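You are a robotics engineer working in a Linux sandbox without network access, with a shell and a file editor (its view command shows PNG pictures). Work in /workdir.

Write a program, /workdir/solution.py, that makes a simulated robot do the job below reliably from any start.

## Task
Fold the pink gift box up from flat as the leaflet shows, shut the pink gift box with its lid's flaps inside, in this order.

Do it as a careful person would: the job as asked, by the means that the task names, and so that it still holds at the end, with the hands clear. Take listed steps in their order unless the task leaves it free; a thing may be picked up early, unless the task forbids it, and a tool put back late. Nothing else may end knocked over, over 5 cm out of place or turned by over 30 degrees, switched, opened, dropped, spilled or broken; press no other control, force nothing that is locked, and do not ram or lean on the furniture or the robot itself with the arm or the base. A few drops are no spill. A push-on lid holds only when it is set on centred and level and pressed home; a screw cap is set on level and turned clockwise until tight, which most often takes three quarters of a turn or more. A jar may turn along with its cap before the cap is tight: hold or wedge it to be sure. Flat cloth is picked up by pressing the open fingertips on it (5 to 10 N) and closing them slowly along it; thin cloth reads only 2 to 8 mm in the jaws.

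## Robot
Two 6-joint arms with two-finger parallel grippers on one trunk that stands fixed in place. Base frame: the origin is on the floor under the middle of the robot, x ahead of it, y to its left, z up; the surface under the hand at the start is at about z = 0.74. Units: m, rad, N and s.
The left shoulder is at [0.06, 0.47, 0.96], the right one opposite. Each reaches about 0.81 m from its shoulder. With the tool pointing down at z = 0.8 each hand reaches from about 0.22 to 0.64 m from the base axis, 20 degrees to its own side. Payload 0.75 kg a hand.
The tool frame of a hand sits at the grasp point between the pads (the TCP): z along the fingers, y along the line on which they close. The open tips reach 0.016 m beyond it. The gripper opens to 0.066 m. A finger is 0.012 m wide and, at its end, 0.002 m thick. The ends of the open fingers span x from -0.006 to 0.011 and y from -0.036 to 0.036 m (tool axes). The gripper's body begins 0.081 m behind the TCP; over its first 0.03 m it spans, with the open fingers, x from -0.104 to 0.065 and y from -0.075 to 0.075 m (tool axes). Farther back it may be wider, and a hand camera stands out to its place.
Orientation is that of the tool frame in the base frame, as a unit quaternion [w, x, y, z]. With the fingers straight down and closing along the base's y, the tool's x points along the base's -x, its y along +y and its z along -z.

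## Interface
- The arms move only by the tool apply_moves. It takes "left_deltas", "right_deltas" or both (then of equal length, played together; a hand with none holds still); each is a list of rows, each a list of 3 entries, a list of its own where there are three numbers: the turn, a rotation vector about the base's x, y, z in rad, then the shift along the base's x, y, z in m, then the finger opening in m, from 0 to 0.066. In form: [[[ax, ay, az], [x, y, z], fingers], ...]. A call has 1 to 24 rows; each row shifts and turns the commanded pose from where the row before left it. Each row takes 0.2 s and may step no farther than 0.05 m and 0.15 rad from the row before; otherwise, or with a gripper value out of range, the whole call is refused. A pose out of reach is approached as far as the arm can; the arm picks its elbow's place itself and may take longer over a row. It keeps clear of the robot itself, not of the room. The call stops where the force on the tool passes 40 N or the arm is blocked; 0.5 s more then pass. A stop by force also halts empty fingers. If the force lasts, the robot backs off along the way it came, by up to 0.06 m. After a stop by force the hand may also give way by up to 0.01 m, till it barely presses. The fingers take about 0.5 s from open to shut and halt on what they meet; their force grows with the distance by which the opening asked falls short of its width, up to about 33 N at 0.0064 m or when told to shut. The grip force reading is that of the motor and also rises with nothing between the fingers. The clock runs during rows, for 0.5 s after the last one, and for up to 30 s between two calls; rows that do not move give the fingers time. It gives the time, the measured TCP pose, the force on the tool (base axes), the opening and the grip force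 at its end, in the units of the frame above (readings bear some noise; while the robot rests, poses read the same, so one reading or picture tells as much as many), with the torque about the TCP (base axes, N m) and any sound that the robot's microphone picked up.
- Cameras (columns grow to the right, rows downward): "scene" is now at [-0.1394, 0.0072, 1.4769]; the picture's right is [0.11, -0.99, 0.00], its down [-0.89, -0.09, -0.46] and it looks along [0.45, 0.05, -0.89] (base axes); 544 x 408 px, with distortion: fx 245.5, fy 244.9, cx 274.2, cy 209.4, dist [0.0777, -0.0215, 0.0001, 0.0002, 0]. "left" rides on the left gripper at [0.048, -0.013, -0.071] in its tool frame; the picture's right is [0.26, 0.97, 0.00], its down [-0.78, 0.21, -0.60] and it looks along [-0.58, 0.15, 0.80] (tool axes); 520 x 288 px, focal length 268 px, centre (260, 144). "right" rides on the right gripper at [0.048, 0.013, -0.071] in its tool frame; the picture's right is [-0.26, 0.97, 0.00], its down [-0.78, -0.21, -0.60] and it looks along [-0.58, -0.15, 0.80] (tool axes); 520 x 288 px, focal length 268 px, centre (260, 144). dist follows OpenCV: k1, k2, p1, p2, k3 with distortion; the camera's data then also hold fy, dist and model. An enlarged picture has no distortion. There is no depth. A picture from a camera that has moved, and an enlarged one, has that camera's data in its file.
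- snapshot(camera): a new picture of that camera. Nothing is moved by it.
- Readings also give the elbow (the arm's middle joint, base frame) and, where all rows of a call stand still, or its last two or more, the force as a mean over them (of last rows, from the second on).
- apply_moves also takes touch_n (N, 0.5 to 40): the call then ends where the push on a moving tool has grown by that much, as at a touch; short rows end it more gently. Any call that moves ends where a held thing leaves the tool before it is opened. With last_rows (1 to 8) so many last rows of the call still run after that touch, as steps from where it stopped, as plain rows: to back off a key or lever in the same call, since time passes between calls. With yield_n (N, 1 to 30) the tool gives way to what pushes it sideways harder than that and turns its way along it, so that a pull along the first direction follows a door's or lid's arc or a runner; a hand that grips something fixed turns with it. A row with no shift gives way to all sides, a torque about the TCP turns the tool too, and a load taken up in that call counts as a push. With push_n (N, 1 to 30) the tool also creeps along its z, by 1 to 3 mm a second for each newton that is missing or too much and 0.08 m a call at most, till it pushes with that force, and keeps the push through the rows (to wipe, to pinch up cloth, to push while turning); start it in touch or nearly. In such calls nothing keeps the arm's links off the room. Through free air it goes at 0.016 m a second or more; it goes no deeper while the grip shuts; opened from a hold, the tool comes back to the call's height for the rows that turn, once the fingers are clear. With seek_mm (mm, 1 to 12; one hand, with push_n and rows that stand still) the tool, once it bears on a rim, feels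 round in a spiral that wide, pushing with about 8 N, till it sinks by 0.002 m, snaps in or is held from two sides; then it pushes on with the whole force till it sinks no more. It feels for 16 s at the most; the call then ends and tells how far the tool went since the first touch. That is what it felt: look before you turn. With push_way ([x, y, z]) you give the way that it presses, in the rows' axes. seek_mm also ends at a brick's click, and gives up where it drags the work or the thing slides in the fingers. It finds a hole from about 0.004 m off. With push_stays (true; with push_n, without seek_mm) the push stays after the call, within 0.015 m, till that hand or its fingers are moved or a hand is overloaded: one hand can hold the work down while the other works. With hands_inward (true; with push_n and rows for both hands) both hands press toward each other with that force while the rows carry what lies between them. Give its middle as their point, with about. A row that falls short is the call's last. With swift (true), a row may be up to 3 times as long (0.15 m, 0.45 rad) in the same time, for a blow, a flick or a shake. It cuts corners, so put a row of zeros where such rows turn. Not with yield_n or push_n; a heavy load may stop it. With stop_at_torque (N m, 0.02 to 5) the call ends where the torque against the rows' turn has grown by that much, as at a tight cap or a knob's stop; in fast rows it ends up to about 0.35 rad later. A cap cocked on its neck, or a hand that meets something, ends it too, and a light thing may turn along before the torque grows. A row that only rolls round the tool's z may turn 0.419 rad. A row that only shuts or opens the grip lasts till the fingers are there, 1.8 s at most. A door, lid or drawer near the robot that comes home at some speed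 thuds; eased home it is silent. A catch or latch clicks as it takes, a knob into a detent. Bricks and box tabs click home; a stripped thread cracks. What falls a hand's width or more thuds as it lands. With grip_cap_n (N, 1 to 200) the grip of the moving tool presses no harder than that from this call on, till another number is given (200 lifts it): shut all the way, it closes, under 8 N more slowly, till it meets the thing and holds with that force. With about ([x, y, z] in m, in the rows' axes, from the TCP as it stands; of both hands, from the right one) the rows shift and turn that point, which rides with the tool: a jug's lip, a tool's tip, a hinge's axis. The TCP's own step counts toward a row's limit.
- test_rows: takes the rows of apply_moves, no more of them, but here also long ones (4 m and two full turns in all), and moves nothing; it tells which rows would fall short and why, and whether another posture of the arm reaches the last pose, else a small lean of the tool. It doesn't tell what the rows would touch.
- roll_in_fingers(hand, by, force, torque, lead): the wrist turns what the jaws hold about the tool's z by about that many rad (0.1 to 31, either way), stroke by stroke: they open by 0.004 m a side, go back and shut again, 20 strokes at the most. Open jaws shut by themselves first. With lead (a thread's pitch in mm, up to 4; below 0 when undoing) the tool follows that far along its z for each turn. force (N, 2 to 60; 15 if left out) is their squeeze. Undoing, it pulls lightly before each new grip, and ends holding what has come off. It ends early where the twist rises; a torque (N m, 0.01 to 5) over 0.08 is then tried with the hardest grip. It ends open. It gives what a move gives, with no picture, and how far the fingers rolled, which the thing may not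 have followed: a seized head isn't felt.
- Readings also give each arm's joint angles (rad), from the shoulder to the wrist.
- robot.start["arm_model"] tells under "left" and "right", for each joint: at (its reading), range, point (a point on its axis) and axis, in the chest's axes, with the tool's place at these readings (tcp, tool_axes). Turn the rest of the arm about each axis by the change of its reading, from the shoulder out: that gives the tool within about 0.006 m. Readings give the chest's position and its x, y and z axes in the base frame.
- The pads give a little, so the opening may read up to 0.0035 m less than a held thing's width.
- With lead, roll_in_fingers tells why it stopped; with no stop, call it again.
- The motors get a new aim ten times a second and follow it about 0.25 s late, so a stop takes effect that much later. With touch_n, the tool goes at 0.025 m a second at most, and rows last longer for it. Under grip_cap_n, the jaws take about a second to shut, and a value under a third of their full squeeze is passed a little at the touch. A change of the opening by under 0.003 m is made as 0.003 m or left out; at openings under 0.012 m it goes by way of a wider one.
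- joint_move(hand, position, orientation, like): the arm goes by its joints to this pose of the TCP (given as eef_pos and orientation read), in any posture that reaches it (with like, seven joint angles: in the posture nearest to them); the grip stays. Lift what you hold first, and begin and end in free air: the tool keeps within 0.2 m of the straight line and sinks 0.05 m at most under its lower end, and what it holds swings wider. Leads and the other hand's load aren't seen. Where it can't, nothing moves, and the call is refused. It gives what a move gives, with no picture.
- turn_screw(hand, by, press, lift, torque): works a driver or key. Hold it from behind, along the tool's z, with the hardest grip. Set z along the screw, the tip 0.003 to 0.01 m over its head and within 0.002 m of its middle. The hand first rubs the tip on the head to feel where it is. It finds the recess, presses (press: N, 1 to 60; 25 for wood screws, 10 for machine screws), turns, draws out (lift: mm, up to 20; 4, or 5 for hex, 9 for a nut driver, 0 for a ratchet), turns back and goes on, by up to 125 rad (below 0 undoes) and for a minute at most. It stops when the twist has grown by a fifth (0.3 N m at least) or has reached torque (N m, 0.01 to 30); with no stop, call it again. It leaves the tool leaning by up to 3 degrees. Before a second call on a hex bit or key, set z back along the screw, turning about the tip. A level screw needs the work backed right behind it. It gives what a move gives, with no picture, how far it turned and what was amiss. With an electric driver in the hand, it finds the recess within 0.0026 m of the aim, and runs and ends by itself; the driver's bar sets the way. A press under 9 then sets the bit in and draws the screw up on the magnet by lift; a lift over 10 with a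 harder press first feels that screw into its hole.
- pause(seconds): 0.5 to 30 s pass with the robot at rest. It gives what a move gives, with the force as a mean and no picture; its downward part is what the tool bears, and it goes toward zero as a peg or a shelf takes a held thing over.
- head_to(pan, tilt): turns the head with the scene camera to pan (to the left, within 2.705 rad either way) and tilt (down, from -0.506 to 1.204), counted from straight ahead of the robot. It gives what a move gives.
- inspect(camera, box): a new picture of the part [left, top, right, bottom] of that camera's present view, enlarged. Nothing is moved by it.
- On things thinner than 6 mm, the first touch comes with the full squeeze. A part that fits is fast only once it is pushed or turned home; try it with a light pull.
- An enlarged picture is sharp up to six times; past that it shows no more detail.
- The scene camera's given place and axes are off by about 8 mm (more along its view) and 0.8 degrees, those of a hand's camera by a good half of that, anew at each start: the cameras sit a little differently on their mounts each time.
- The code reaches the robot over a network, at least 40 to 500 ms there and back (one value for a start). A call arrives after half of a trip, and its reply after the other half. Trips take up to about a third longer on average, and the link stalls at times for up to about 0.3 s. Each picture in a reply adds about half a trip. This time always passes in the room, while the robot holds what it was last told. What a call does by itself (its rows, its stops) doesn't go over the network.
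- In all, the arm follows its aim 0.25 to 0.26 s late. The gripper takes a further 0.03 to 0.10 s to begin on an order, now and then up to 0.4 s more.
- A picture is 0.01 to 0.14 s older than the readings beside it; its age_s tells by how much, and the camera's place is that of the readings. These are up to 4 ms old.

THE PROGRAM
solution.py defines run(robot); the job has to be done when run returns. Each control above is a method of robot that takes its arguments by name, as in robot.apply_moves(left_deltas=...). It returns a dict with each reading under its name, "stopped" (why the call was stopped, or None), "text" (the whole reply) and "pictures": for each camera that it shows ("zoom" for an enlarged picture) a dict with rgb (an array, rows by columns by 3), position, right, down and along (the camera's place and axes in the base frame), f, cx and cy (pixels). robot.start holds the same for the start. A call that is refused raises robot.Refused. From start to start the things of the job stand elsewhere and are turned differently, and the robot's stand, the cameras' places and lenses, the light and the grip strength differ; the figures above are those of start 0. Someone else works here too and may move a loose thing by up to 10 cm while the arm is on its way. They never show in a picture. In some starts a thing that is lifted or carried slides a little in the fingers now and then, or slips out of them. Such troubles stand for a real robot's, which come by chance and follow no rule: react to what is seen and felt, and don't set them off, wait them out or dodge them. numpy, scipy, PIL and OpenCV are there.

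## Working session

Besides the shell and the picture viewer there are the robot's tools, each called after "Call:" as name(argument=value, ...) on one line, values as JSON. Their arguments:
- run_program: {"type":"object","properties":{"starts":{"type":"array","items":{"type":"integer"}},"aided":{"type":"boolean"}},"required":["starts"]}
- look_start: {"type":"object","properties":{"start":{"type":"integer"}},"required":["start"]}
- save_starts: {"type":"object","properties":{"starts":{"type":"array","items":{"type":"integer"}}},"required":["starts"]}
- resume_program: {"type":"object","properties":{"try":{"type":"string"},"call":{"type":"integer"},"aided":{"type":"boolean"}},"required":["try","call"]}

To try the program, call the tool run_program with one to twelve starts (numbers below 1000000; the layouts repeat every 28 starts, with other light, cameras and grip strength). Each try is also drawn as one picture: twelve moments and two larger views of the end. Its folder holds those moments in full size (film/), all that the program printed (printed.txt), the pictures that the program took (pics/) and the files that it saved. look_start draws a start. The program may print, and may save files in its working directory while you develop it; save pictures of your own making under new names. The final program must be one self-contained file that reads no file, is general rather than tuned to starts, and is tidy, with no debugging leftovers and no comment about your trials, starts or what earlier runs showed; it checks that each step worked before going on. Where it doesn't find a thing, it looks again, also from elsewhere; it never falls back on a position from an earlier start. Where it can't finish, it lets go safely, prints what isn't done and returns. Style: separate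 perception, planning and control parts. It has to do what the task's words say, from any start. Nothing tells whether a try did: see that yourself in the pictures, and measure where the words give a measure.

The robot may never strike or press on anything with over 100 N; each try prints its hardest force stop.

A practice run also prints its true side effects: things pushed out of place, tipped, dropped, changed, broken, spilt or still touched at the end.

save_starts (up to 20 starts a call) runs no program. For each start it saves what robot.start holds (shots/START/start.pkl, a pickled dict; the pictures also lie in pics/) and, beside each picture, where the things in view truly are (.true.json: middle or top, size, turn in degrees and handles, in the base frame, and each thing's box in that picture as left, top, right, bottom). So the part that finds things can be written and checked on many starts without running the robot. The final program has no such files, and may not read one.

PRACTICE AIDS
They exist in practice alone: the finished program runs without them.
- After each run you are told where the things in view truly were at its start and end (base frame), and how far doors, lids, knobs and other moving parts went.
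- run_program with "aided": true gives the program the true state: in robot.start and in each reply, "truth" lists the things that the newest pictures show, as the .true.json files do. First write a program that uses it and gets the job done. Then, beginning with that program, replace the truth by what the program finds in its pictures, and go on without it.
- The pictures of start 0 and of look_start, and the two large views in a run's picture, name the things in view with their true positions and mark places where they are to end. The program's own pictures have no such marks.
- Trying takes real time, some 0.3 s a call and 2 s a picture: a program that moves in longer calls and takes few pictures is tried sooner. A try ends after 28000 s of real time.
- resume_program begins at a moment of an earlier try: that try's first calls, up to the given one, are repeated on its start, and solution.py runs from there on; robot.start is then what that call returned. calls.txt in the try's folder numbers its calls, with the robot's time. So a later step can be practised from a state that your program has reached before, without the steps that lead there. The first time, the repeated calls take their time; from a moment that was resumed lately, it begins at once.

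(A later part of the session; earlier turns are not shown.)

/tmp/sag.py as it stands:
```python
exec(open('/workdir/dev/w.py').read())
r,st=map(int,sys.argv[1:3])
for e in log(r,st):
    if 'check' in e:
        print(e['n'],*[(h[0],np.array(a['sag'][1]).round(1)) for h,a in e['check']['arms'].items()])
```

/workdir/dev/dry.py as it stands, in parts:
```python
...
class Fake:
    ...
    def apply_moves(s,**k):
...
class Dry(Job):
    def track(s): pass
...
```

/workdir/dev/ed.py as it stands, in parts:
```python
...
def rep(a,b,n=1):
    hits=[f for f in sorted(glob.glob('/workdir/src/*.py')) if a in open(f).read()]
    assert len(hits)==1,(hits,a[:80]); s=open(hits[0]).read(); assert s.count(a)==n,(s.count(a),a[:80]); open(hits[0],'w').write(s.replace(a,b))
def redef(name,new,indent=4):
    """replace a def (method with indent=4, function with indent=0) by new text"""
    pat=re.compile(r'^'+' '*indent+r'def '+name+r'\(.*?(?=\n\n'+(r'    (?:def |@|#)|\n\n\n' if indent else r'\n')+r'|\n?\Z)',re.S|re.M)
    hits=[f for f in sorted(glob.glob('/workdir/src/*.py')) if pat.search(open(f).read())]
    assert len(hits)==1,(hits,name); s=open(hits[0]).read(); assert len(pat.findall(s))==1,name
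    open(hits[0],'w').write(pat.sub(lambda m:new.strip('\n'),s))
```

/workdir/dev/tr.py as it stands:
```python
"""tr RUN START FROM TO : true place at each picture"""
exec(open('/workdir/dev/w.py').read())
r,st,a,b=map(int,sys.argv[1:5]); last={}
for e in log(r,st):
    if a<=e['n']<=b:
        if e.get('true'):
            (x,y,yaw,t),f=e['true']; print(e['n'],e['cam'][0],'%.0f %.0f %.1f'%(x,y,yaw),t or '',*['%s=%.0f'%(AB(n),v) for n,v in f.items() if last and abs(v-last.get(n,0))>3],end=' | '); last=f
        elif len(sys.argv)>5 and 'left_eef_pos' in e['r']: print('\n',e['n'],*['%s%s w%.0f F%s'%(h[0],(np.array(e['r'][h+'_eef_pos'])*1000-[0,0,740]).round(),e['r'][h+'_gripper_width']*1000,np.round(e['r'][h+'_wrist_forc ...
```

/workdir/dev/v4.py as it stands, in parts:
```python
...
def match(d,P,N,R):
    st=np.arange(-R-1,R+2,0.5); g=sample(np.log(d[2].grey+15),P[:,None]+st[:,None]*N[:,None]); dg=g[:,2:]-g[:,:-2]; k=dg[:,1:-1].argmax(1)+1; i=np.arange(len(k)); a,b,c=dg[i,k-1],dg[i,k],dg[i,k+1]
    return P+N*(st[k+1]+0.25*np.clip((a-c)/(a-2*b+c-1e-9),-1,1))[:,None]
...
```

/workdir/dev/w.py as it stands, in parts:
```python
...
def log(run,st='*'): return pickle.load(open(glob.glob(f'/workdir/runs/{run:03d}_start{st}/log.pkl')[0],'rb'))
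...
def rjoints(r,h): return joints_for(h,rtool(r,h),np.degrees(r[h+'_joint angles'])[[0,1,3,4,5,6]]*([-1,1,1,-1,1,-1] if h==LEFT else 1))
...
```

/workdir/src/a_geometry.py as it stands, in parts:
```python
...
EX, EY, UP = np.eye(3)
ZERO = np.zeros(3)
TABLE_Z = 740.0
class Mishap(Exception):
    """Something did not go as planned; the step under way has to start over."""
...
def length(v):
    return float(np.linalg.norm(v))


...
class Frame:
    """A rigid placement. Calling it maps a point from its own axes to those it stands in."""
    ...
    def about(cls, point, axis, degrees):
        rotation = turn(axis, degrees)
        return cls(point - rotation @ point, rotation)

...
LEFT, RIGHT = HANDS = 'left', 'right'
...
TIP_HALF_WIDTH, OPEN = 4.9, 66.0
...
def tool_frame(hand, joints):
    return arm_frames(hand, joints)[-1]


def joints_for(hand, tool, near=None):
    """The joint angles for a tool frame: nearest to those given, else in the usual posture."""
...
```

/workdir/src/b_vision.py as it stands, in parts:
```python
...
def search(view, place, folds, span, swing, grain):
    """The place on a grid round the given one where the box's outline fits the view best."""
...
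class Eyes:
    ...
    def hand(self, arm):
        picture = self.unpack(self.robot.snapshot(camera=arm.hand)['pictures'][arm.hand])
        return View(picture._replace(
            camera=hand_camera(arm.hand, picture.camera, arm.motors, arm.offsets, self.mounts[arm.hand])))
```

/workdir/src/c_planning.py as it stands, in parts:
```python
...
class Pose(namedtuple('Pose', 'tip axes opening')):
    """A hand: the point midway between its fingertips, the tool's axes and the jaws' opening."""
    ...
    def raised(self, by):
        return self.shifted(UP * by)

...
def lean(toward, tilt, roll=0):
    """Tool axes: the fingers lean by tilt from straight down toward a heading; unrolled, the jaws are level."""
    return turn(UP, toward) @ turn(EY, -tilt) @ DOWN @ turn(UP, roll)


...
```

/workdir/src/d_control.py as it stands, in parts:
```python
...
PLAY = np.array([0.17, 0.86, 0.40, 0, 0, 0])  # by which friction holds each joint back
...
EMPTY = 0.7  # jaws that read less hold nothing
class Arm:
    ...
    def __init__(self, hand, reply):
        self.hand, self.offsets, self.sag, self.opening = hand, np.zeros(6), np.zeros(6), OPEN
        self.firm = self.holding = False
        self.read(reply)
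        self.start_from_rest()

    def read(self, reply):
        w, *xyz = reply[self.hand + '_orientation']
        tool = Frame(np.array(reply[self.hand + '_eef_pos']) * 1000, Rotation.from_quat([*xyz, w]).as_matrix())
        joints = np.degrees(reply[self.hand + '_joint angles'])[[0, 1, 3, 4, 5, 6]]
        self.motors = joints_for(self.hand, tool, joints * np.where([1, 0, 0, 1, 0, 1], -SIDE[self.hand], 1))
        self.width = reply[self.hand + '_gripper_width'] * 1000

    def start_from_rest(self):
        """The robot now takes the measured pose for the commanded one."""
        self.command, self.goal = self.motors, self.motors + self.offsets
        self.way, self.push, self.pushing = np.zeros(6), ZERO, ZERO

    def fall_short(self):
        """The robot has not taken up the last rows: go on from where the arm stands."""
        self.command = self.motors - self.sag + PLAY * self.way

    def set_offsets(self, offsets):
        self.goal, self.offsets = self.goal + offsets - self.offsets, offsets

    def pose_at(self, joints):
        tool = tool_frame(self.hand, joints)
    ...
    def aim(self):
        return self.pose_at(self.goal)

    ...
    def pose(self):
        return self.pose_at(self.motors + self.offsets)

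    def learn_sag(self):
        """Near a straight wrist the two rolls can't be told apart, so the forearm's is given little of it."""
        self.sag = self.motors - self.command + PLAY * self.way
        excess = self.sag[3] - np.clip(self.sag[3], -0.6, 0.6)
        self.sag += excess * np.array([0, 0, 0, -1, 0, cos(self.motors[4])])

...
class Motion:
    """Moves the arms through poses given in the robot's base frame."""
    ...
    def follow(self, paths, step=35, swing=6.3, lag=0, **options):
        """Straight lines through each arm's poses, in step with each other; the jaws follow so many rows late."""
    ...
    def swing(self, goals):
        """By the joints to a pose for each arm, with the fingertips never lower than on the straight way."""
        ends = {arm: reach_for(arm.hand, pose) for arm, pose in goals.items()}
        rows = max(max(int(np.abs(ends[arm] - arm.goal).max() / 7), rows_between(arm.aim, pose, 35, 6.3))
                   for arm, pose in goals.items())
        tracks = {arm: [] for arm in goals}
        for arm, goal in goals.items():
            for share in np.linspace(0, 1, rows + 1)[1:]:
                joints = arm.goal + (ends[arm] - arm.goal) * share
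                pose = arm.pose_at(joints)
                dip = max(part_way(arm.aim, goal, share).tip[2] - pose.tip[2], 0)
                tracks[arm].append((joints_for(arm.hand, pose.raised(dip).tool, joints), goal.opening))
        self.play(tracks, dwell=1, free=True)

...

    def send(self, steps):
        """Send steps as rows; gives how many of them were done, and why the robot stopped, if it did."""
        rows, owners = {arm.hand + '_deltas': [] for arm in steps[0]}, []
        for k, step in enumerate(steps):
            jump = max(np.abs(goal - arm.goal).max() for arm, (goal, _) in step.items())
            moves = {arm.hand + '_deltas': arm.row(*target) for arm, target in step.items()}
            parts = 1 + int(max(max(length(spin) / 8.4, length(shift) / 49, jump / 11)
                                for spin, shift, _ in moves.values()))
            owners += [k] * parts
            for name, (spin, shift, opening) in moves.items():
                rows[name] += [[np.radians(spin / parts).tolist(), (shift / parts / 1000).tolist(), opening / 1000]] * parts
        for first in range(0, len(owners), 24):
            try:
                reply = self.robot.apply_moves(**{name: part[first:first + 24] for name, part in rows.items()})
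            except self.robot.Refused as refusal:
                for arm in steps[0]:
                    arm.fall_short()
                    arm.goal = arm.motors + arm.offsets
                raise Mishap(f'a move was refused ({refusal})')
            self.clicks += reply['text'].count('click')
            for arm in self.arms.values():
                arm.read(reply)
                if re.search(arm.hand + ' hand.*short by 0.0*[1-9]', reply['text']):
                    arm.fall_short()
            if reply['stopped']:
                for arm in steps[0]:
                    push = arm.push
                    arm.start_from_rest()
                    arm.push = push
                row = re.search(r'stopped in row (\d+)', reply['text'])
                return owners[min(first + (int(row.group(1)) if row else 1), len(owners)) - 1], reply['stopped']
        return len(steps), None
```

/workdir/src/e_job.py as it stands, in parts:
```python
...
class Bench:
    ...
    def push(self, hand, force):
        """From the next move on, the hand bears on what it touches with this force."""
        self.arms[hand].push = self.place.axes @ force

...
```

```bash
cd /workdir; python3 dev/tr.py 82 45 182 194 lr; echo; python3 dev/tr.py 82 45 206 214 lr; echo;  python3 /tmp/sag.py 82 45; python3 - <<'E'
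exec(open('/workdir/dev/w.py').read())
for x in log(82,45):
    if (187<=x['n']<=193 or 208<=x['n']<=213) and 'left_eef_pos' in x['r']: print(x['n'],rjoints(x['r'],'right'),x['r']['right_moment'],x['r']['stopped'])
E
```

```text
 182 l[383. 262. 170.] w66 F[ 5. -2. -1.] r[ 384. -164.  166.] w66 F[ 8.  7. -2.] 183 s 388 48 0.3  | 
 184 l[383. 262. 171.] w66 F[ 5. -2. -1.] r[384. -92.  86.] w0 F[-1. -2.  3.] 185 s 388 48 0.3  | 
 186 l[383. 262. 171.] w66 F[ 5. -2. -1.] r[388. -90.  36.] w0 F[ 0. -0.  4.] 
 187 l[383. 262. 171.] w66 F[ 4. -2. -2.] r[386. -92.  18.] w0 F[1. 0. 5.] 
 188 l[383. 262. 171.] w66 F[ 4. -2. -1.] r[386. -92.  18.] w0 F[-1. -0. 17.] 
 189 l[485. 142. 100.] w50 F[-12.   9.  -1.] r[386. -92.  18.] w0 F[-1. -0. 17.] 190 s 388 49 0.6  | 
 191 l[488. 154.  73.] w50 F[ 2. -0.  4.] r[386. -91.  18.] w0 F[-1. -2. 17.] 
 192 l[486. 150.  39.] w50 F[ 1. -0.  3.] r[386. -91.  18.] w0 F[-2. -2. 17.] 
 193 l[481. 150.  36.] w2 F[-9.  7.  1.] r[386. -91.  18.] w0 F[2. 2. 1.] 194 s 389 49 0.3  FS=88 | 

 206 l[383. 351. 176.] w66 F[ 5. -2. -2.] r[385. -91.  34.] w0 F[1. 1. 3.] 
 207 l[383. 351. 176.] w66 F[ 4. -0. -2.] r[386. -91.  20.] w0 F[-5. -5.  4.] 
 208 l[384. 351. 176.] w66 F[ 5. -2. -2.] r[385. -92.  18.] w0 F[ 8.  9. 11.] 
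 209 l[491. 153. 100.] w50 F[-12.   8.   0.] r[385. -92.  18.] w0 F[ 7.  8. 11.] 210 s 389 48 -0.0  | 
 211 l[492. 153.  71.] w50 F[ 3. -2.  3.] r[385. -92.  18.] w0 F[ 7.  8. 12.] 
 212 l[490. 151.  38.] w50 F[ 2. -1.  2.] r[385. -92.  18.] w0 F[ 6.  7. 12.] 
 213 l[482. 151.  34.] w2 F[ 15. -10.  -0.] r[384. -93.  18.] w0 F[ 5.  4. 13.] 
 214 l[456. 106.  43.] w2 F[-13.   9.   2.] r[384. -93.  18.] w0 F[ 4.  4. 13.] 
49 ('l', array([ 0.8,  0.8, -0.2, -0.6,  1.6,  0.9])) ('r', array([-0.3,  0.5, -0.6,  0.6,  2.3, -0.4]))
94 ('l', array([ 0.8,  0.3,  0.2, -0.6,  0.2,  0.9])) ('r', array([-0.2,  0.1, -0.5,  0.6,  2.2, -0.2]))
129 ('l', array([ 0.9,  0.5, -0.3, -0.6,  1. ,  1.1])) ('r', array([-0.5,  0.8, -1.5,  0.6,  2.8, -0.5]))
149 ('l', array([ 0.6,  0.3,  0. , -0.6,  0.7,  0.9])) ('r', array([-0.5,  0.6, -0.9,  0.6,  2.3, -0.5]))
171 ('l', array([ 0.8,  0.5, -0.3, -0.6,  1. ,  1.1])) ('r', array([-0.4,  0.3, -0.6,  0.3,  2. , -0.3]))
203 ('l', array([-0.4, -0.3, -0.6, -0.2,  0.6, -0.6])) ('r', array([-0.7,  0.4, -4. ,  0.6,  2. , -0.7]))
224 ('l', array([-0.2,  0.1, -1.1,  0. ,  0.7, -0.9])) ('r', array([-0.6,  0.1, -4.1,  0.6,  2.4, -0.6]))
247 ('l', array([-0.3, -0.1, -0.8,  0.1,  0.2, -0.5])) ('r', array([-0.6,  0.2, -4. ,  0.6,  2. , -0.8]))
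282 ('l', array([-0.2, -0.4, -0.8, -0.4,  0.3, -0.6])) ('r', array([-0.7,  0.1, -4. ,  0.6,  2.6, -0.6]))
187 [ 42.8  38.   99.1  35.   29.3 -79.1] [-0.12, 0.21, 0.17] None
188 [ 42.8  38.   99.1  35.   29.2 -79.1] [0.03, -0.1, -0.05] None
189 [ 42.8  38.1  99.   35.   29.5 -79.1] [0.06, -0.13, -0.06] None
191 [ 42.8  38.1  98.9  35.   29.5 -79.1] [0.06, -0.12, -0.1] None
192 [ 42.8  38.1  98.9  35.   29.5 -79.1] [0.07, -0.18, -0.12] None
193 [ 42.7  38.1  98.9  35.5  29.6 -79.6] [-0.1, 0.2, 0.17] stopped in row 2 (right hand): the force on the tool passed its limit at 40 N (the readings are from after the stop); the commanded pose is now the measured one
208 [ 42.7  38.1  98.8  35.2  29.9 -78.8] [-0.07, 0.2, 0.18] None
209 [ 42.7  38.1  98.9  35.2  29.9 -79.1] [-0.01, 0.22, 0.17] None
211 [ 42.7  38.1  98.9  35.2  29.9 -79.1] [-0.01, 0.19, 0.12] None
212 [ 42.7  38.1  99.   35.2  29.9 -79.1] [0.0, 0.14, 0.12] None
213 [ 42.7  38.   99.2  35.1  29.8 -79. ] [-0.01, 0.08, -0.02] None
```

```bash
cd /workdir; python3 - <<'E'
exec(open('/workdir/dev/ed.py').read())
rep("""        self.firm = self.holding = False
        self.read(reply)
        self.start_from_rest()
""","""        self.push, self.firm, self.holding = ZERO, False, False
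        self.read(reply)
        self.start_from_rest()
        self.give_up_aim()
""")
rep("""        joints = np.degrees(reply[self.hand + '_joint angles'])[[0, 1, 3, 4, 5, 6]]
""","""        self.readings = list(reply[self.hand + '_joint angles'])
        joints = np.degrees(self.readings)[[0, 1, 3, 4, 5, 6]]
""")
redef('start_from_rest','''
def start_from_rest(self):
    """The robot now takes about the measured pose for the commanded one, so the arm has ceased to push."""
    self.command, self.way, self.pushing, self.anchored = self.motors, np.zeros(6), None, False
''',4)
redef('fall_short','''
def fall_short(self):
    """The robot has not taken up the last rows: go on from where the arm stands."""
    self.command, self.anchored = self.motors - self.sag + PLAY * self.way, False

def give_up_aim(self):
    self.goal = self.motors + self.offsets
''',4)
rep('''        """By the joints to a pose for each arm, with the fingertips never lower than on the straight way."""
''','''        """By the joints to a pose for each arm, with the fingertips never lower than on the straight way."""
        for arm in goals:
            if not arm.anchored:
                self.anchor(arm)
''')
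redef('play','''
def anchor(self, arm):
    """Rows only change the commanded pose; a short move by the joints makes it known again."""
    tool = Frame(UP * 8) @ tool_frame(arm.hand, arm.motors)
    *xyz, w = Rotation.from_matrix(tool.axes).as_quat().tolist()
    with suppress(self.robot.Refused):
        reply = self.robot.joint_move(hand=arm.hand, position=(tool.origin / 1000).tolist(),
                                      orientation=[w, *xyz], like=arm.readings)
        arm.command, arm.anchored = joints_for(arm.hand, tool, arm.motors), True
        arm.sag, arm.way = np.zeros(6), np.zeros(6)
        self.take_in(reply)

def play(self, tracks, dwell=0, free=False):
    """Send tracks of joint angles and openings, then dwell for some rows. free: they end in free air."""
    count, stops = max(map(len, tracks.values())), 0
    pending = [{arm: track[min(k, count - 1)] for arm, track in tracks.items()} for k in range(count + dwell)]
    while pending:
        resting = {arm: (arm.goal, arm.opening) for arm in self.arms.values()
                   if not np.array_equal(arm.push, arm.pushing)}
        done, stopped = self.send([{**resting, **step} for step in pending[:18]])
        pending, stops = pending[done:], stops + bool(stopped)
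        if stopped:
            for arm in tracks:
                arm.give_up_aim()
        if any(arm.holding and arm.width < EMPTY for arm in self.arms.values()):
            raise Mishap('the card slipped out of the fingers')
        if stopped and ('left the tool' not in stopped or stops > 6):
            raise Mishap('a move was ' + stopped.split(' (the readings')[0])
    if free:
        for arm in tracks:
            arm.learn_sag()
''',4)
redef('send','''
def send(self, steps):
    """Send steps as rows; gives how many of them were done, and why the robot stopped, if it did."""
    rows, owners = {arm.hand + '_deltas': [] for arm in steps[0]}, []
    for k, step in enumerate(steps):
        jump = max(np.abs(goal - arm.goal).max() for arm, (goal, _) in step.items())
        moves = {arm.hand + '_deltas': arm.row(*target) for arm, target in step.items()}
        parts = 1 + int(max(max(length(spin) / 8.4, length(shift) / 49, jump / 11)
                            for spin, shift, _ in moves.values()))
        owners += [k] * parts
        for name, (spin, shift, opening) in moves.items():
            row = [np.radians(spin / parts).tolist(), (shift / parts / 1000).tolist(), opening / 1000]
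            rows[name] += [row] * parts
    for first in range(0, len(owners), 24):
        try:
            reply = self.robot.apply_moves(**{name: part[first:first + 24] for name, part in rows.items()})
        except self.robot.Refused as refusal:
            for arm in steps[0]:
                arm.fall_short()
            return 0, f'refused ({refusal})'
        self.take_in(reply)
        if reply['stopped']:
            row = re.search(r'stopped in row (\\d+)', reply['text'])
            return owners[min(first + (int(row.group(1)) if row else 1), len(owners)) - 1], reply['stopped']
    return len(steps), None

def take_in(self, reply):
    """A stop halts both arms, whichever of them brought it about."""
    self.clicks += reply['text'].count('click')
    for arm in self.arms.values():
        arm.read(reply)
        if reply['stopped']:
            arm.start_from_rest()
        elif re.search(arm.hand + ' hand.*short by 0.0*[1-9]', reply['text']):
            arm.fall_short()
''',4)
E
sed -n 1,60p src/d_control.py; cat dev/ed.py; cat dev/dry.py | head -50
cat > dev/x_sync.py <<'E'

def run(robot):
    m=Motion(robot); a=m.arms[LEFT]; b=m.arms[RIGHT]
    def show(tag):
        r=robot.pause(seconds=0.5); m.take_in(r); print(tag,r['t'],*[(x.hand,x.sag.round(1),(x.pose.tip-x.aim.tip).round(1),r[x.hand+'_wrist_force'],x.anchored) for x in(a,b)])
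    Q=Pose(np.array([400,-300,TABLE_Z+60.]),lean(90,25),0.0)
    m.swing({a:Pose(np.array([380,250,TABLE_Z+170.]),lean(-90,10),OPEN),b:Q}); show('swung')
    m.follow({b:[Q.raised(-40)]},free=True,dwell=1); show('down')
    b.push=-UP*13; m.follow({b:[Q.raised(-58)]},step=6,dwell=2); show('press')
    m.anchor(a); show('anchored')
    m.swing({a:Pose(np.array([420,150,TABLE_Z+120.]),lean(-90,30),OPEN)}); show('swung')
    b.push=ZERO; m.follow({b:[Q]},free=True,dwell=1); show('up')
    m.follow({b:[Q.raised(-40)]},free=True,dwell=1); show('down')
E
dev/mk x=x_sync.py
```

```text
# ======================================================================== control

PLAY = np.array([0.17, 0.86, 0.40, 0, 0, 0])  # by which friction holds each joint back
STIFFNESS = np.array([1050, 5240, 4010, 1050, 1750, 350])  # N mm per degree
EMPTY = 0.7  # jaws that read less hold nothing


class Arm:
    """Turns true joint angles into the robot's rows, making up for the joints' offsets, sag and friction."""

    def __init__(self, hand, reply):
        self.hand, self.offsets, self.sag, self.opening = hand, np.zeros(6), np.zeros(6), OPEN
        self.push, self.firm, self.holding = ZERO, False, False
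        self.read(reply)
        self.start_from_rest()
        self.give_up_aim()

    def read(self, reply):
        w, *xyz = reply[self.hand + '_orientation']
        tool = Frame(np.array(reply[self.hand + '_eef_pos']) * 1000, Rotation.from_quat([*xyz, w]).as_matrix())
        self.readings = list(reply[self.hand + '_joint angles'])
        joints = np.degrees(self.readings)[[0, 1, 3, 4, 5, 6]]
        self.motors = joints_for(self.hand, tool, joints * np.where([1, 0, 0, 1, 0, 1], -SIDE[self.hand], 1))
        self.width = reply[self.hand + '_gripper_width'] * 1000

def start_from_rest(self):
    """The robot now takes about the measured pose for the commanded one, so the arm has ceased to push."""
    self.command, self.way, self.pushing, self.anchored = self.motors, np.zeros(6), None, False

def fall_short(self):
    """The robot has not taken up the last rows: go on from where the arm stands."""
    self.command, self.anchored = self.motors - self.sag + PLAY * self.way, False

def give_up_aim(self):
    self.goal = self.motors + self.offsets

    def set_offsets(self, offsets):
        self.goal, self.offsets = self.goal + offsets - self.offsets, offsets

    def pose_at(self, joints):
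        tool = tool_frame(self.hand, joints)
        return Pose(tool(TIP), tool.axes, self.opening)

    @property
    def aim(self):
        return self.pose_at(self.goal)

    @property
    def pose(self):
        return self.pose_at(self.motors + self.offsets)

    def learn_sag(self):
        """Near a straight wrist the two rolls can't be told apart, so the forearm's is given little of it."""
        self.sag = self.motors - self.command + PLAY * self.way
        excess = self.sag[3] - np.clip(self.sag[3], -0.6, 0.6)
        self.sag += excess * np.array([0, 0, 0, -1, 0, cos(self.motors[4])])

    def row(self, goal, opening):
import glob,re
def rep(a,b,n=1):
    hits=[f for f in sorted(glob.glob('/workdir/src/*.py')) if a in open(f).read()]
    assert len(hits)==1,(hits,a[:80]); s=open(hits[0]).read(); assert s.count(a)==n,(s.count(a),a[:80]); open(hits[0],'w').write(s.replace(a,b))
def redef(name,new,indent=4):
    """replace a def (method with indent=4, function with indent=0) by new text"""
    pat=re.compile(r'^'+' '*indent+r'def '+name+r'\(.*?(?=\n\n'+(r'    (?:def |@|#)|\n\n\n' if indent else r'\n')+r'|\n?\Z)',re.S|re.M)
    hits=[f for f in sorted(glob.glob('/workdir/src/*.py')) if pat.search(open(f).read())]
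    assert len(hits)==1,(hits,name); s=open(hits[0]).read(); assert len(pat.findall(s))==1,name
    open(hits[0],'w').write(pat.sub(lambda m:new.strip('\n'),s))
"""kinematic dry run of src with ideal outcomes: python3 dev/dry.py [x y yaw handedness]"""
exec(open('/workdir/dev/w.py').read())
from scipy.spatial import cKDTree
def cloud(lo,hi,d=12):
    g=np.stack(np.meshgrid(*[np.linspace(a,b,max(2,int((b-a)/d)+1)) for a,b in zip(lo,hi)]),-1).reshape(-1,3); return g[((g==lo)|(g==hi)).any(1)]
PARTS=dict(rail=cloud((-22,-75,-111),(22,75,-81)),d405=cloud((-104,-22,-125),(-22,22,-81)),cam=cloud((22,-28,-110),(65,28,-66)),wrist=cloud((-32,-32,-235),(32,32,-111)))
BODY=np.vstack(list(PARTS.values())); PN=[k for k,v in PARTS.items() for _ in v]+['finger']*200
def fingers(w): return np.array([[3.5+sx*(4.9+k*14),s*(w/2+t*(2+k*26)),16-97*k] for s in(-1,1) for k in np.linspace(0,1,12) for sx in(-1,1) for t in(0,1)])
class Fake:
    Refused=ValueError
    def __init__(s):
        s.start=start(0)[0]; s.q={h:rjoints(s.start,h) for h in HANDS}; s.w=dict.fromkeys(HANDS,66.); s.t=s.n=0; s.worst={}; s.job=None
    def note(s,k,v,x=''): s.worst[k]=min(s.worst.get(k,(1e9,)),(round(float(v)),s.where+x))
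    def apply_moves(s,**k):
        f=sys._getframe(1); names=[]
        while f: names.append((f.f_code.co_name,f.f_lineno,f.f_code.co_filename)); f=f.f_back
        s.where='/'.join([f'{a}:{b}' for a,b,c in names if 'e_job' in c and a not in('go','together','work')][:3]).replace('grip_from_above','gfa'); s.n+=1; N=len(next(iter(k.values()))); assert N<=24; s.t+=0.7+0.2*N
        for i in range(N):
            for h in HANDS:
                if h+'_deltas' in k:
                    t,d,w=k[h+'_deltas'][i]; assert length(t)<=0.15 and length(d)<=0.05 and 0<=w<=0.066
                    T=tool_frame(h,s.q[h]); q=joints_for(h,Frame(T.origin+np.array(d)*1000,from_vector(np.degrees(t))@T.axes),s.q[h]); s.note('jump',-np.abs(q-s.q[h]).max()); s.q[h]=q; s.w[h]=w*1000
                    s.note('q1',69-q[1]); s.note('q2',q[2]); s.note('q4',q[4])
            T={h:tool_frame(h,s.q[h]) for h in HANDS}; P={h:T[h](np.vstack([BODY,fingers(s.w[h])])) for h in HANDS}
            if length(T[LEFT].origin-T[RIGHT].origin)<330: d,j=cKDTree(P[LEFT]).query(P[RIGHT]); m=d.argmin(); s.note('hands',d[m],f'[{PN[j[m]]},{PN[m]},{i+1}/{N}]')
            for h in HANDS:
                B=T[h](BODY); m=B[:,0]>305
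                if m.any(): s.note('table',B[m,2].min()-740)
                if h+'_deltas' in k: Q=s.job.place(Shape(s.job.folds).points); d=cKDTree(Q).query(P[h] if 'travel' in s.where and s.job.arms[LID].aim.tip[2]>0 else B)[0]; s.note('box',d.min() if 'travel' in s.where or not s.job.motion.arms[h].holding else 99,f'[{h[0]}{PN[d.argmin()]}]')
                s.note('plate',np.where(P[h][:,2]<845,P[h][:,0]-177,99).min()); s.note('leaflet',(600+(s.job.edge or 319)-319+0.5*(P[h][:,2]-740)-P[h][:,0]).min())
        r=dict(text='click click' if 'press_tabs' in s.where and 'hold_down' not in s.where and 'travel' not in s.where else '',stopped=None)
        for h in HANDS:
            T=tool_frame(h,s.q[h]); q=Rotation.from_matrix(T.axes).as_quat(); j=np.zeros(7); j[[0,1,3,4,5,6]]=np.radians(s.q[h])*([-1,1,1,-1,1,-1] if h==LEFT else 1)
            r.update({h+'_eef_pos':T.origin/1000,h+'_orientation':[q[3],*q[:3]],h+'_joint angles':j,h+'_gripper_width':max(s.w[h],2)/1000})
        return r
PLAY*=0; STIFFNESS=STIFFNESS*1e6
A=[float(x) for x in sys.argv[1:]] or [480,-45,10,1]
LIM=dict(jump=-16,q1=2,q2=27,q4=17,hands=22,table=14,box=16,plate=8,leaflet=5)
import os
ALL=os.environ.get("ALL","@@")
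class Dry(Job):
    def track(s): pass
    def read_creases(s,h): pass
    def calibrate(s):
        s.place=Frame.level((A[0],A[1],740),A[2])@Frame(ZERO,np.diag([1,A[3],1])); s.edge=(A+[319])[4]
        s.motion.swing({arm: Pose(np.array([370, SIDE[hand] * 330, TABLE_Z + 200]), DOWN, OPEN) for hand, arm in s.motion.arms.items()})
        for hand, arm in s.motion.arms.items():
            aside = arm.aim
            for pose in calibration_poses(hand): s.motion.swing({arm: pose})
            s.motion.swing({arm: aside}); s.arms[SIDE[hand]*s.place.handedness]=arm
```

Call:
run_program(starts=[0], aided=true)

```text
start 0: the program crashed; ended at 0 s after 0 calls; force stops 0; side effects: none; picture: runs/084_start0/film.png
truly, at the start (base frame, m): pink gift box middle [0.471, 0.002, 0.741], turned -1.0 degrees; pink gift box left front ear middle [0.356, -0.096, 0.741], turned to -0.0 degrees (shut 90.0, open 0.0); pink gift box inner wall middle [0.468, -0.146, 0.741], turned to 0.0 degrees (shut 90.0, open 0.0); pink gift box wall top middle [0.468, -0.122, 0.741], turned to -0.0 degrees (shut 90.0, open 0.0); pink gift box left back ear middle [0.36, 0.102, 0.741], turned to 0.0 degrees (shut 90.0, open 0.0); pink gift box front wall middle [0.469, -0.097, 0.741], turned to -0.0 degrees (shut 90.0, open 0.0); pink gift box left lid wing middle [0.372, 0.198, 0.741], turned to 0.0 degrees (shut 90.0, open 0.0); pink gift box left side middle [0.358, 0.004, 0.741], turned to 0.0 degrees (shut 90.0, open 0.0); pink gift box back wall middle [0.473, 0.1, 0.741], turned to -0.0 degrees (shut 90.0, open 0.0); pink gift box lid middle [0.475, 0.193, 0.741], turned to 0.0 degrees (shut 90.0, open 0.0); pink gift box right front ear middle [0.582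, -0.101, 0.741], turned to -0.0 degrees (shut 90.0, open 0.0); pink gift box lid flap middle [0.477, 0.281, 0.741], turned to 0.0 degrees (shut 90.0, open 0.0); pink gift box right side middle [0.584, -0.001, 0.741], turned to 0.0 degrees (shut 90.0, open 0.0); pink gift box right back ear middle [0.586, 0.097, 0.741], turned to 0.0 degrees (shut 90.0, open 0.0); pink gift box right lid wing middle [0.579, 0.193, 0.741], turned to 0.0 degrees (shut 90.0, open 0.0); leaflet middle [0.743, -0.09, 0.873], turned -89.0 degrees
truly, at the end (base frame, m): pink gift box middle [0.471, 0.002, 0.741], turned -1.0 degrees; pink gift box left front ear middle [0.356, -0.096, 0.741], turned to -0.0 degrees (shut 90.0, open 0.0); pink gift box inner wall middle [0.468, -0.146, 0.741], turned to 0.0 degrees (shut 90.0, open 0.0); pink gift box wall top middle [0.468, -0.122, 0.741], turned to -0.0 degrees (shut 90.0, open 0.0); pink gift box left back ear middle [0.36, 0.102, 0.741], turned to 0.0 degrees (shut 90.0, open 0.0); pink gift box front wall middle [0.469, -0.097, 0.741], turned to -0.0 degrees (shut 90.0, open 0.0); pink gift box left lid wing middle [0.372, 0.198, 0.741], turned to 0.0 degrees (shut 90.0, open 0.0); pink gift box left side middle [0.358, 0.004, 0.741], turned to 0.0 degrees (shut 90.0, open 0.0); pink gift box back wall middle [0.473, 0.1, 0.741], turned to -0.0 degrees (shut 90.0, open 0.0); pink gift box lid middle [0.475, 0.193, 0.741], turned to 0.0 degrees (shut 90.0, open 0.0); pink gift box right front ear middle [0.582, -0.101, 0.741], turned to -0.0 degrees (shut 90.0, open 0.0); pink gift box lid flap middle [0.477, 0.281, 0.741], turned to 0.0 degrees (shut 90.0, open 0.0); pink gift box right side middle [0.584, -0.001, 0.741], turned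 to 0.0 degrees (shut 90.0, open 0.0); pink gift box right back ear middle [0.586, 0.097, 0.741], turned to 0.0 degrees (shut 90.0, open 0.0); pink gift box right lid wing middle [0.579, 0.193, 0.741], turned to 0.0 degrees (shut 90.0, open 0.0); leaflet middle [0.743, -0.09, 0.873], turned -89.0 degrees
truly, parts that move: pink gift box left front ear turns from 90 (shut) to 0 (open) degrees: -0 at the start, -0 to -0 on the way, -0 at the end; pink gift box inner wall turns from 90 (shut) to 0 (open) degrees: 0 at the start, 0 to 0 on the way, 0 at the end; pink gift box wall top turns from 90 (shut) to 0 (open) degrees: -0 at the start, -0 to -0 on the way, -0 at the end; pink gift box left back ear turns from 90 (shut) to 0 (open) degrees: 0 at the start, 0 to 0 on the way, 0 at the end; pink gift box front wall turns from 90 (shut) to 0 (open) degrees: -0 at the start, -0 to -0 on the way, -0 at the end; pink gift box left lid wing turns from 90 (shut) to 0 (open) degrees: 0 at the start, 0 to 0 on the way, 0 at the end; pink gift box left side turns from 90 (shut) to 0 (open) degrees: 0 at the start, 0 to 0 on the way, 0 at the end; pink gift box back wall turns from 90 (shut) to 0 (open) degrees: -0 at the start, -0 to -0 on the way, -0 at the end
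Traceback (most recent call last):
  File "solution.py", line 1853, in run
    m=Motion(robot); a=m.arms[LEFT]; b=m.arms[RIGHT]
  File "solution.py", line 956, in __init__
    self.arms = {hand: Arm(hand, robot.start) for hand in HANDS}
                       ~~~^^^^^^^^^^^^^^^^^^^
  File "solution.py", line 874, in __init__
    self.start_from_rest()
    ^^^^^^^^^^^^^^^^^^^^
AttributeError: 'Arm' object has no attribute 'start_from_rest'
```

```bash
cd /workdir; python3 - <<'E'
import re
s=open('src/d_control.py').read()
out=[];ind=False
for l in s.split('\n'):
    if re.match(r'def (start_from_rest|fall_short|give_up_aim|anchor|play|send|take_in)\(',l): ind=True
    elif re.match(r'(    def |    @|def |class )',l): ind=False
    out.append('    '+l if ind and l else l)
open('src/d_control.py','w').write('\n'.join(out))
s=open('dev/ed.py').read()
s=s.replace("    open(hits[0],'w').write(pat.sub","    import textwrap; new=textwrap.indent(textwrap.dedent(new),' '*indent)\n    open(hits[0],'w').write(pat.sub")
open('dev/ed.py','w').write(s)
E
sed -n 24,40p src/d_control.py; sed -n '/^class Motion/,$p' src/d_control.py; dev/mk x=x_sync.py
```

```text
        joints = np.degrees(self.readings)[[0, 1, 3, 4, 5, 6]]
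        self.motors = joints_for(self.hand, tool, joints * np.where([1, 0, 0, 1, 0, 1], -SIDE[self.hand], 1))
        self.width = reply[self.hand + '_gripper_width'] * 1000

    def start_from_rest(self):
        """The robot now takes about the measured pose for the commanded one, so the arm has ceased to push."""
        self.command, self.way, self.pushing, self.anchored = self.motors, np.zeros(6), None, False

    def fall_short(self):
        """The robot has not taken up the last rows: go on from where the arm stands."""
        self.command, self.anchored = self.motors - self.sag + PLAY * self.way, False

    def give_up_aim(self):
        self.goal = self.motors + self.offsets

    def set_offsets(self, offsets):
        self.goal, self.offsets = self.goal + offsets - self.offsets, offsets
class Motion:
    """Moves the arms through poses given in the robot's base frame."""

    def __init__(self, robot):
        self.robot, self.clicks = robot, 0
        self.arms = {hand: Arm(hand, robot.start) for hand in HANDS}

    def follow(self, paths, step=35, swing=6.3, lag=0, **options):
        """Straight lines through each arm's poses, in step with each other; the jaws follow so many rows late."""
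        count = max(map(len, paths.values()))
        paths = {arm: [arm.aim, *path] + [path[-1]] * (count - len(path)) for arm, path in paths.items()}
        tracks = {arm: [(arm.goal, arm.opening)] for arm in paths}
        for k in range(count):
            rows = max(rows_between(path[k], path[k + 1], step, swing) for path in paths.values())
            for arm, path in paths.items():
                for row in range(1, rows + 1):
                    pose = part_way(path[k], path[k + 1], row / rows)
                    tracks[arm].append((reach_for(arm.hand, pose, tracks[arm][-1][0]), pose.opening))
        self.play({arm: [(track[min(k, len(track) - 1)][0], track[max(k - lag, 0)][1])
                         for k in range(1, len(track) + lag)] for arm, track in tracks.items()}, **options)

    def swing(self, goals):
        """By the joints to a pose for each arm, with the fingertips never lower than on the straight way."""
        for arm in goals:
            if not arm.anchored:
                self.anchor(arm)
        ends = {arm: reach_for(arm.hand, pose) for arm, pose in goals.items()}
        rows = max(max(int(np.abs(ends[arm] - arm.goal).max() / 7), rows_between(arm.aim, pose, 35, 6.3))
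                   for arm, pose in goals.items())
        tracks = {arm: [] for arm in goals}
        for arm, goal in goals.items():
            for share in np.linspace(0, 1, rows + 1)[1:]:
                joints = arm.goal + (ends[arm] - arm.goal) * share
                pose = arm.pose_at(joints)
                dip = max(part_way(arm.aim, goal, share).tip[2] - pose.tip[2], 0)
                tracks[arm].append((joints_for(arm.hand, pose.raised(dip).tool, joints), goal.opening))
        self.play(tracks, dwell=1, free=True)

    def anchor(self, arm):
        """Rows only change the commanded pose; a short move by the joints makes it known again."""
        tool = Frame(UP * 8) @ tool_frame(arm.hand, arm.motors)
        *xyz, w = Rotation.from_matrix(tool.axes).as_quat().tolist()
        with suppress(self.robot.Refused):
            reply = self.robot.joint_move(hand=arm.hand, position=(tool.origin / 1000).tolist(),
                                          orientation=[w, *xyz], like=arm.readings)
            arm.command, arm.anchored = joints_for(arm.hand, tool, arm.motors), True
            arm.sag, arm.way = np.zeros(6), np.zeros(6)
            self.take_in(reply)

    def play(self, tracks, dwell=0, free=False):
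        """Send tracks of joint angles and openings, then dwell for some rows. free: they end in free air."""
        count, stops = max(map(len, tracks.values())), 0
        pending = [{arm: track[min(k, count - 1)] for arm, track in tracks.items()} for k in range(count + dwell)]
        while pending:
            resting = {arm: (arm.goal, arm.opening) for arm in self.arms.values()
                       if not np.array_equal(arm.push, arm.pushing)}
            done, stopped = self.send([{**resting, **step} for step in pending[:18]])
            pending, stops = pending[done:], stops + bool(stopped)
            if stopped:
                for arm in tracks:
                    arm.give_up_aim()
            if any(arm.holding and arm.width < EMPTY for arm in self.arms.values()):
                raise Mishap('the card slipped out of the fingers')
            if stopped and ('left the tool' not in stopped or stops > 6):
                raise Mishap('a move was ' + stopped.split(' (the readings')[0])
        if free:
            for arm in tracks:
                arm.learn_sag()

    def send(self, steps):
        """Send steps as rows; gives how many of them were done, and why the robot stopped, if it did."""
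        rows, owners = {arm.hand + '_deltas': [] for arm in steps[0]}, []
        for k, step in enumerate(steps):
            jump = max(np.abs(goal - arm.goal).max() for arm, (goal, _) in step.items())
            moves = {arm.hand + '_deltas': arm.row(*target) for arm, target in step.items()}
            parts = 1 + int(max(max(length(spin) / 8.4, length(shift) / 49, jump / 11)
                                for spin, shift, _ in moves.values()))
            owners += [k] * parts
            for name, (spin, shift, opening) in moves.items():
                row = [np.radians(spin / parts).tolist(), (shift / parts / 1000).tolist(), opening / 1000]
                rows[name] += [row] * parts
        for first in range(0, len(owners), 24):
            try:
                reply = self.robot.apply_moves(**{name: part[first:first + 24] for name, part in rows.items()})
            except self.robot.Refused as refusal:
                for arm in steps[0]:
                    arm.fall_short()
                return 0, f'refused ({refusal})'
            self.take_in(reply)
            if reply['stopped']:
                row = re.search(r'stopped in row (\d+)', reply['text'])
                return owners[min(first + (int(row.group(1)) if row else 1), len(owners)) - 1], reply['stopped']
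        return len(steps), None

    def take_in(self, reply):
        """A stop halts both arms, whichever of them brought it about."""
        self.clicks += reply['text'].count('click')
        for arm in self.arms.values():
            arm.read(reply)
            if reply['stopped']:
                arm.start_from_rest()
            elif re.search(arm.hand + ' hand.*short by 0.0*[1-9]', reply['text']):
                arm.fall_short()
```

Call:
run_program(starts=[0], aided=true)

```text
start 0: the program ran to its end; ended at 25 s after 17 calls; force stops 0; side effects: none; picture: runs/085_start0/film.png
truly, at the start (base frame, m): pink gift box middle [0.471, 0.002, 0.741], turned -1.0 degrees; pink gift box left front ear middle [0.356, -0.096, 0.741], turned to -0.0 degrees (shut 90.0, open 0.0); pink gift box inner wall middle [0.468, -0.146, 0.741], turned to 0.0 degrees (shut 90.0, open 0.0); pink gift box wall top middle [0.468, -0.122, 0.741], turned to -0.0 degrees (shut 90.0, open 0.0); pink gift box left back ear middle [0.36, 0.102, 0.741], turned to 0.0 degrees (shut 90.0, open 0.0); pink gift box front wall middle [0.469, -0.097, 0.741], turned to -0.0 degrees (shut 90.0, open 0.0); pink gift box left lid wing middle [0.372, 0.198, 0.741], turned to 0.0 degrees (shut 90.0, open 0.0); pink gift box left side middle [0.358, 0.004, 0.741], turned to 0.0 degrees (shut 90.0, open 0.0); pink gift box back wall middle [0.473, 0.1, 0.741], turned to -0.0 degrees (shut 90.0, open 0.0); pink gift box lid middle [0.475, 0.193, 0.741], turned to 0.0 degrees (shut 90.0, open 0.0); pink gift box right front ear middle [0.582, -0.101, 0.741], turned to -0.0 degrees (shut 90.0, open 0.0); pink gift box lid flap middle [0.477, 0.281, 0.741],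 turned to 0.0 degrees (shut 90.0, open 0.0); pink gift box right side middle [0.584, -0.001, 0.741], turned to 0.0 degrees (shut 90.0, open 0.0); pink gift box right back ear middle [0.586, 0.097, 0.741], turned to 0.0 degrees (shut 90.0, open 0.0); pink gift box right lid wing middle [0.579, 0.193, 0.741], turned to 0.0 degrees (shut 90.0, open 0.0); leaflet middle [0.743, -0.09, 0.873], turned -89.0 degrees
truly, at the end (base frame, m): pink gift box middle [0.471, 0.002, 0.741], turned -1.0 degrees; pink gift box left lid wing middle [0.372, 0.198, 0.741], turned to 0.0 degrees (shut 90.0, open 0.0); pink gift box left back ear middle [0.36, 0.102, 0.741], turned to 0.0 degrees (shut 90.0, open 0.0); pink gift box lid middle [0.475, 0.193, 0.741], turned to 0.0 degrees (shut 90.0, open 0.0); pink gift box back wall middle [0.473, 0.1, 0.741], turned to -0.0 degrees (shut 90.0, open 0.0); pink gift box inner wall middle [0.468, -0.146, 0.741], turned to 0.0 degrees (shut 90.0, open 0.0); pink gift box lid flap middle [0.477, 0.281, 0.741], turned to 0.0 degrees (shut 90.0, open 0.0); pink gift box left side middle [0.358, 0.004, 0.741], turned to 0.0 degrees (shut 90.0, open 0.0); pink gift box wall top middle [0.468, -0.122, 0.741], turned to -0.0 degrees (shut 90.0, open 0.0); pink gift box right lid wing middle [0.579, 0.193, 0.741], turned to 0.0 degrees (shut 90.0, open 0.0); pink gift box left front ear middle [0.356, -0.096, 0.741], turned to -0.0 degrees (shut 90.0, open 0.0); pink gift box right back ear middle [0.586, 0.097, 0.741], turned to 0.0 degrees (shut 90.0, open 0.0); pink gift box front wall middle [0.469, -0.097, 0.741], turned to -0.0 degrees (shut 90.0, open 0.0); pink gift box right side middle [0.584, -0.001, 0.741], turned to 0.0 degrees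 (shut 90.0, open 0.0); pink gift box right front ear middle [0.582, -0.101, 0.741], turned to -0.0 degrees (shut 90.0, open 0.0); leaflet middle [0.743, -0.09, 0.873], turned -89.0 degrees
truly, parts that move: pink gift box left front ear turns from 90 (shut) to 0 (open) degrees: -0 at the start, -0 to -0 on the way, -0 at the end; pink gift box inner wall turns from 90 (shut) to 0 (open) degrees: 0 at the start, 0 to 0 on the way, 0 at the end; pink gift box wall top turns from 90 (shut) to 0 (open) degrees: -0 at the start, -0 to -0 on the way, -0 at the end; pink gift box left back ear turns from 90 (shut) to 0 (open) degrees: 0 at the start, 0 to 0 on the way, 0 at the end; pink gift box front wall turns from 90 (shut) to 0 (open) degrees: -0 at the start, -0 to -0 on the way, -0 at the end; pink gift box left lid wing turns from 90 (shut) to 0 (open) degrees: 0 at the start, 0 to 0 on the way, 0 at the end; pink gift box left side turns from 90 (shut) to 0 (open) degrees: 0 at the start, 0 to 0 on the way, 0 at the end; pink gift box back wall turns from 90 (shut) to 0 (open) degrees: -0 at the start, -0 to -0 on the way, -0 at the end
swung 9.1 ('left', array([ 0.2,  0.3,  0.7, -0.1,  0.2,  0.3]), array([-4. ,  3.6, -5.8]), [8.3, -5.5, -0.7], True) ('right', array([-0.1,  1. ,  0.5, -0.2,  0.1,  0. ]), array([-7.1, -2.1, -8.6]), [1.7, -0.1, 3.4], True)
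down 11.7 ('left', array([ 0.2,  0.3,  0.7, -0.1,  0.2,  0.3]), array([-4.2,  3.8, -5.7]), [7.5, -4.1, -1.0], True) ('right', array([-0.2,  1. ,  0.6, -0.2,  0.2, -0.4]), array([-0.4, -1.3, -0.4]), [-1.9, -0.4, 3.4], True)
press 14.7 ('left', array([ 0.2,  0.3,  0.7, -0.1,  0.2,  0.3]), array([-4.3,  3.9, -5.6]), [6.2, -3.4, -1.2], True) ('right', array([-0.2,  1. ,  0.6, -0.2,  0.2, -0.4]), array([-4.9, -2.9, -0.2]), [-15.7, -8.3, 28.0], True)
anchored 16.9 ('left', array([0., 0., 0., 0., 0., 0.]), array([-8.3,  6.1, -5.2]), [-3.7, 1.6, -2.2], True) ('right', array([-0.2,  1. ,  0.6, -0.2,  0.2, -0.4]), array([-4.9, -2.9, -0.2]), [-15.9, -9.0, 27.3], True)
swung 19.9 ('left', array([-0.5,  0.9,  1. ,  0.5, -0.3, -0.7]), array([ -7.8,   2.2, -13.2]), [-6.0, 4.0, 2.6], True) ('right', array([-0.2,  1. ,  0.6, -0.2,  0.2, -0.4]), array([-4.8, -2.8, -0.2]), [-15.5, -8.5, 27.5], True)
up 22.7 ('left', array([-0.5,  0.9,  1. ,  0.5, -0.3, -0.7]), array([ -7.4,   1.7, -13.1]), [-5.4, 2.7, 2.1], True) ('right', array([-0.1,  0.5,  0.4, -0.4,  0. ,  0.1]), array([3. , 0.9, 4. ]), [-0.1, -0.3, -6.6], True)
down 25.3 ('left', array([-0.5,  0.9,  1. ,  0.5, -0.3, -0.7]), array([ -7. ,   1.4, -13. ]), [-4.3, 3.0, 2.6], True) ('right', array([-0.3,  1.1,  0.6, -0. , -0.2, -0.4]), array([-2.2, -2. , -4.6]), [0.7, 0.1, 3.1], True)
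```

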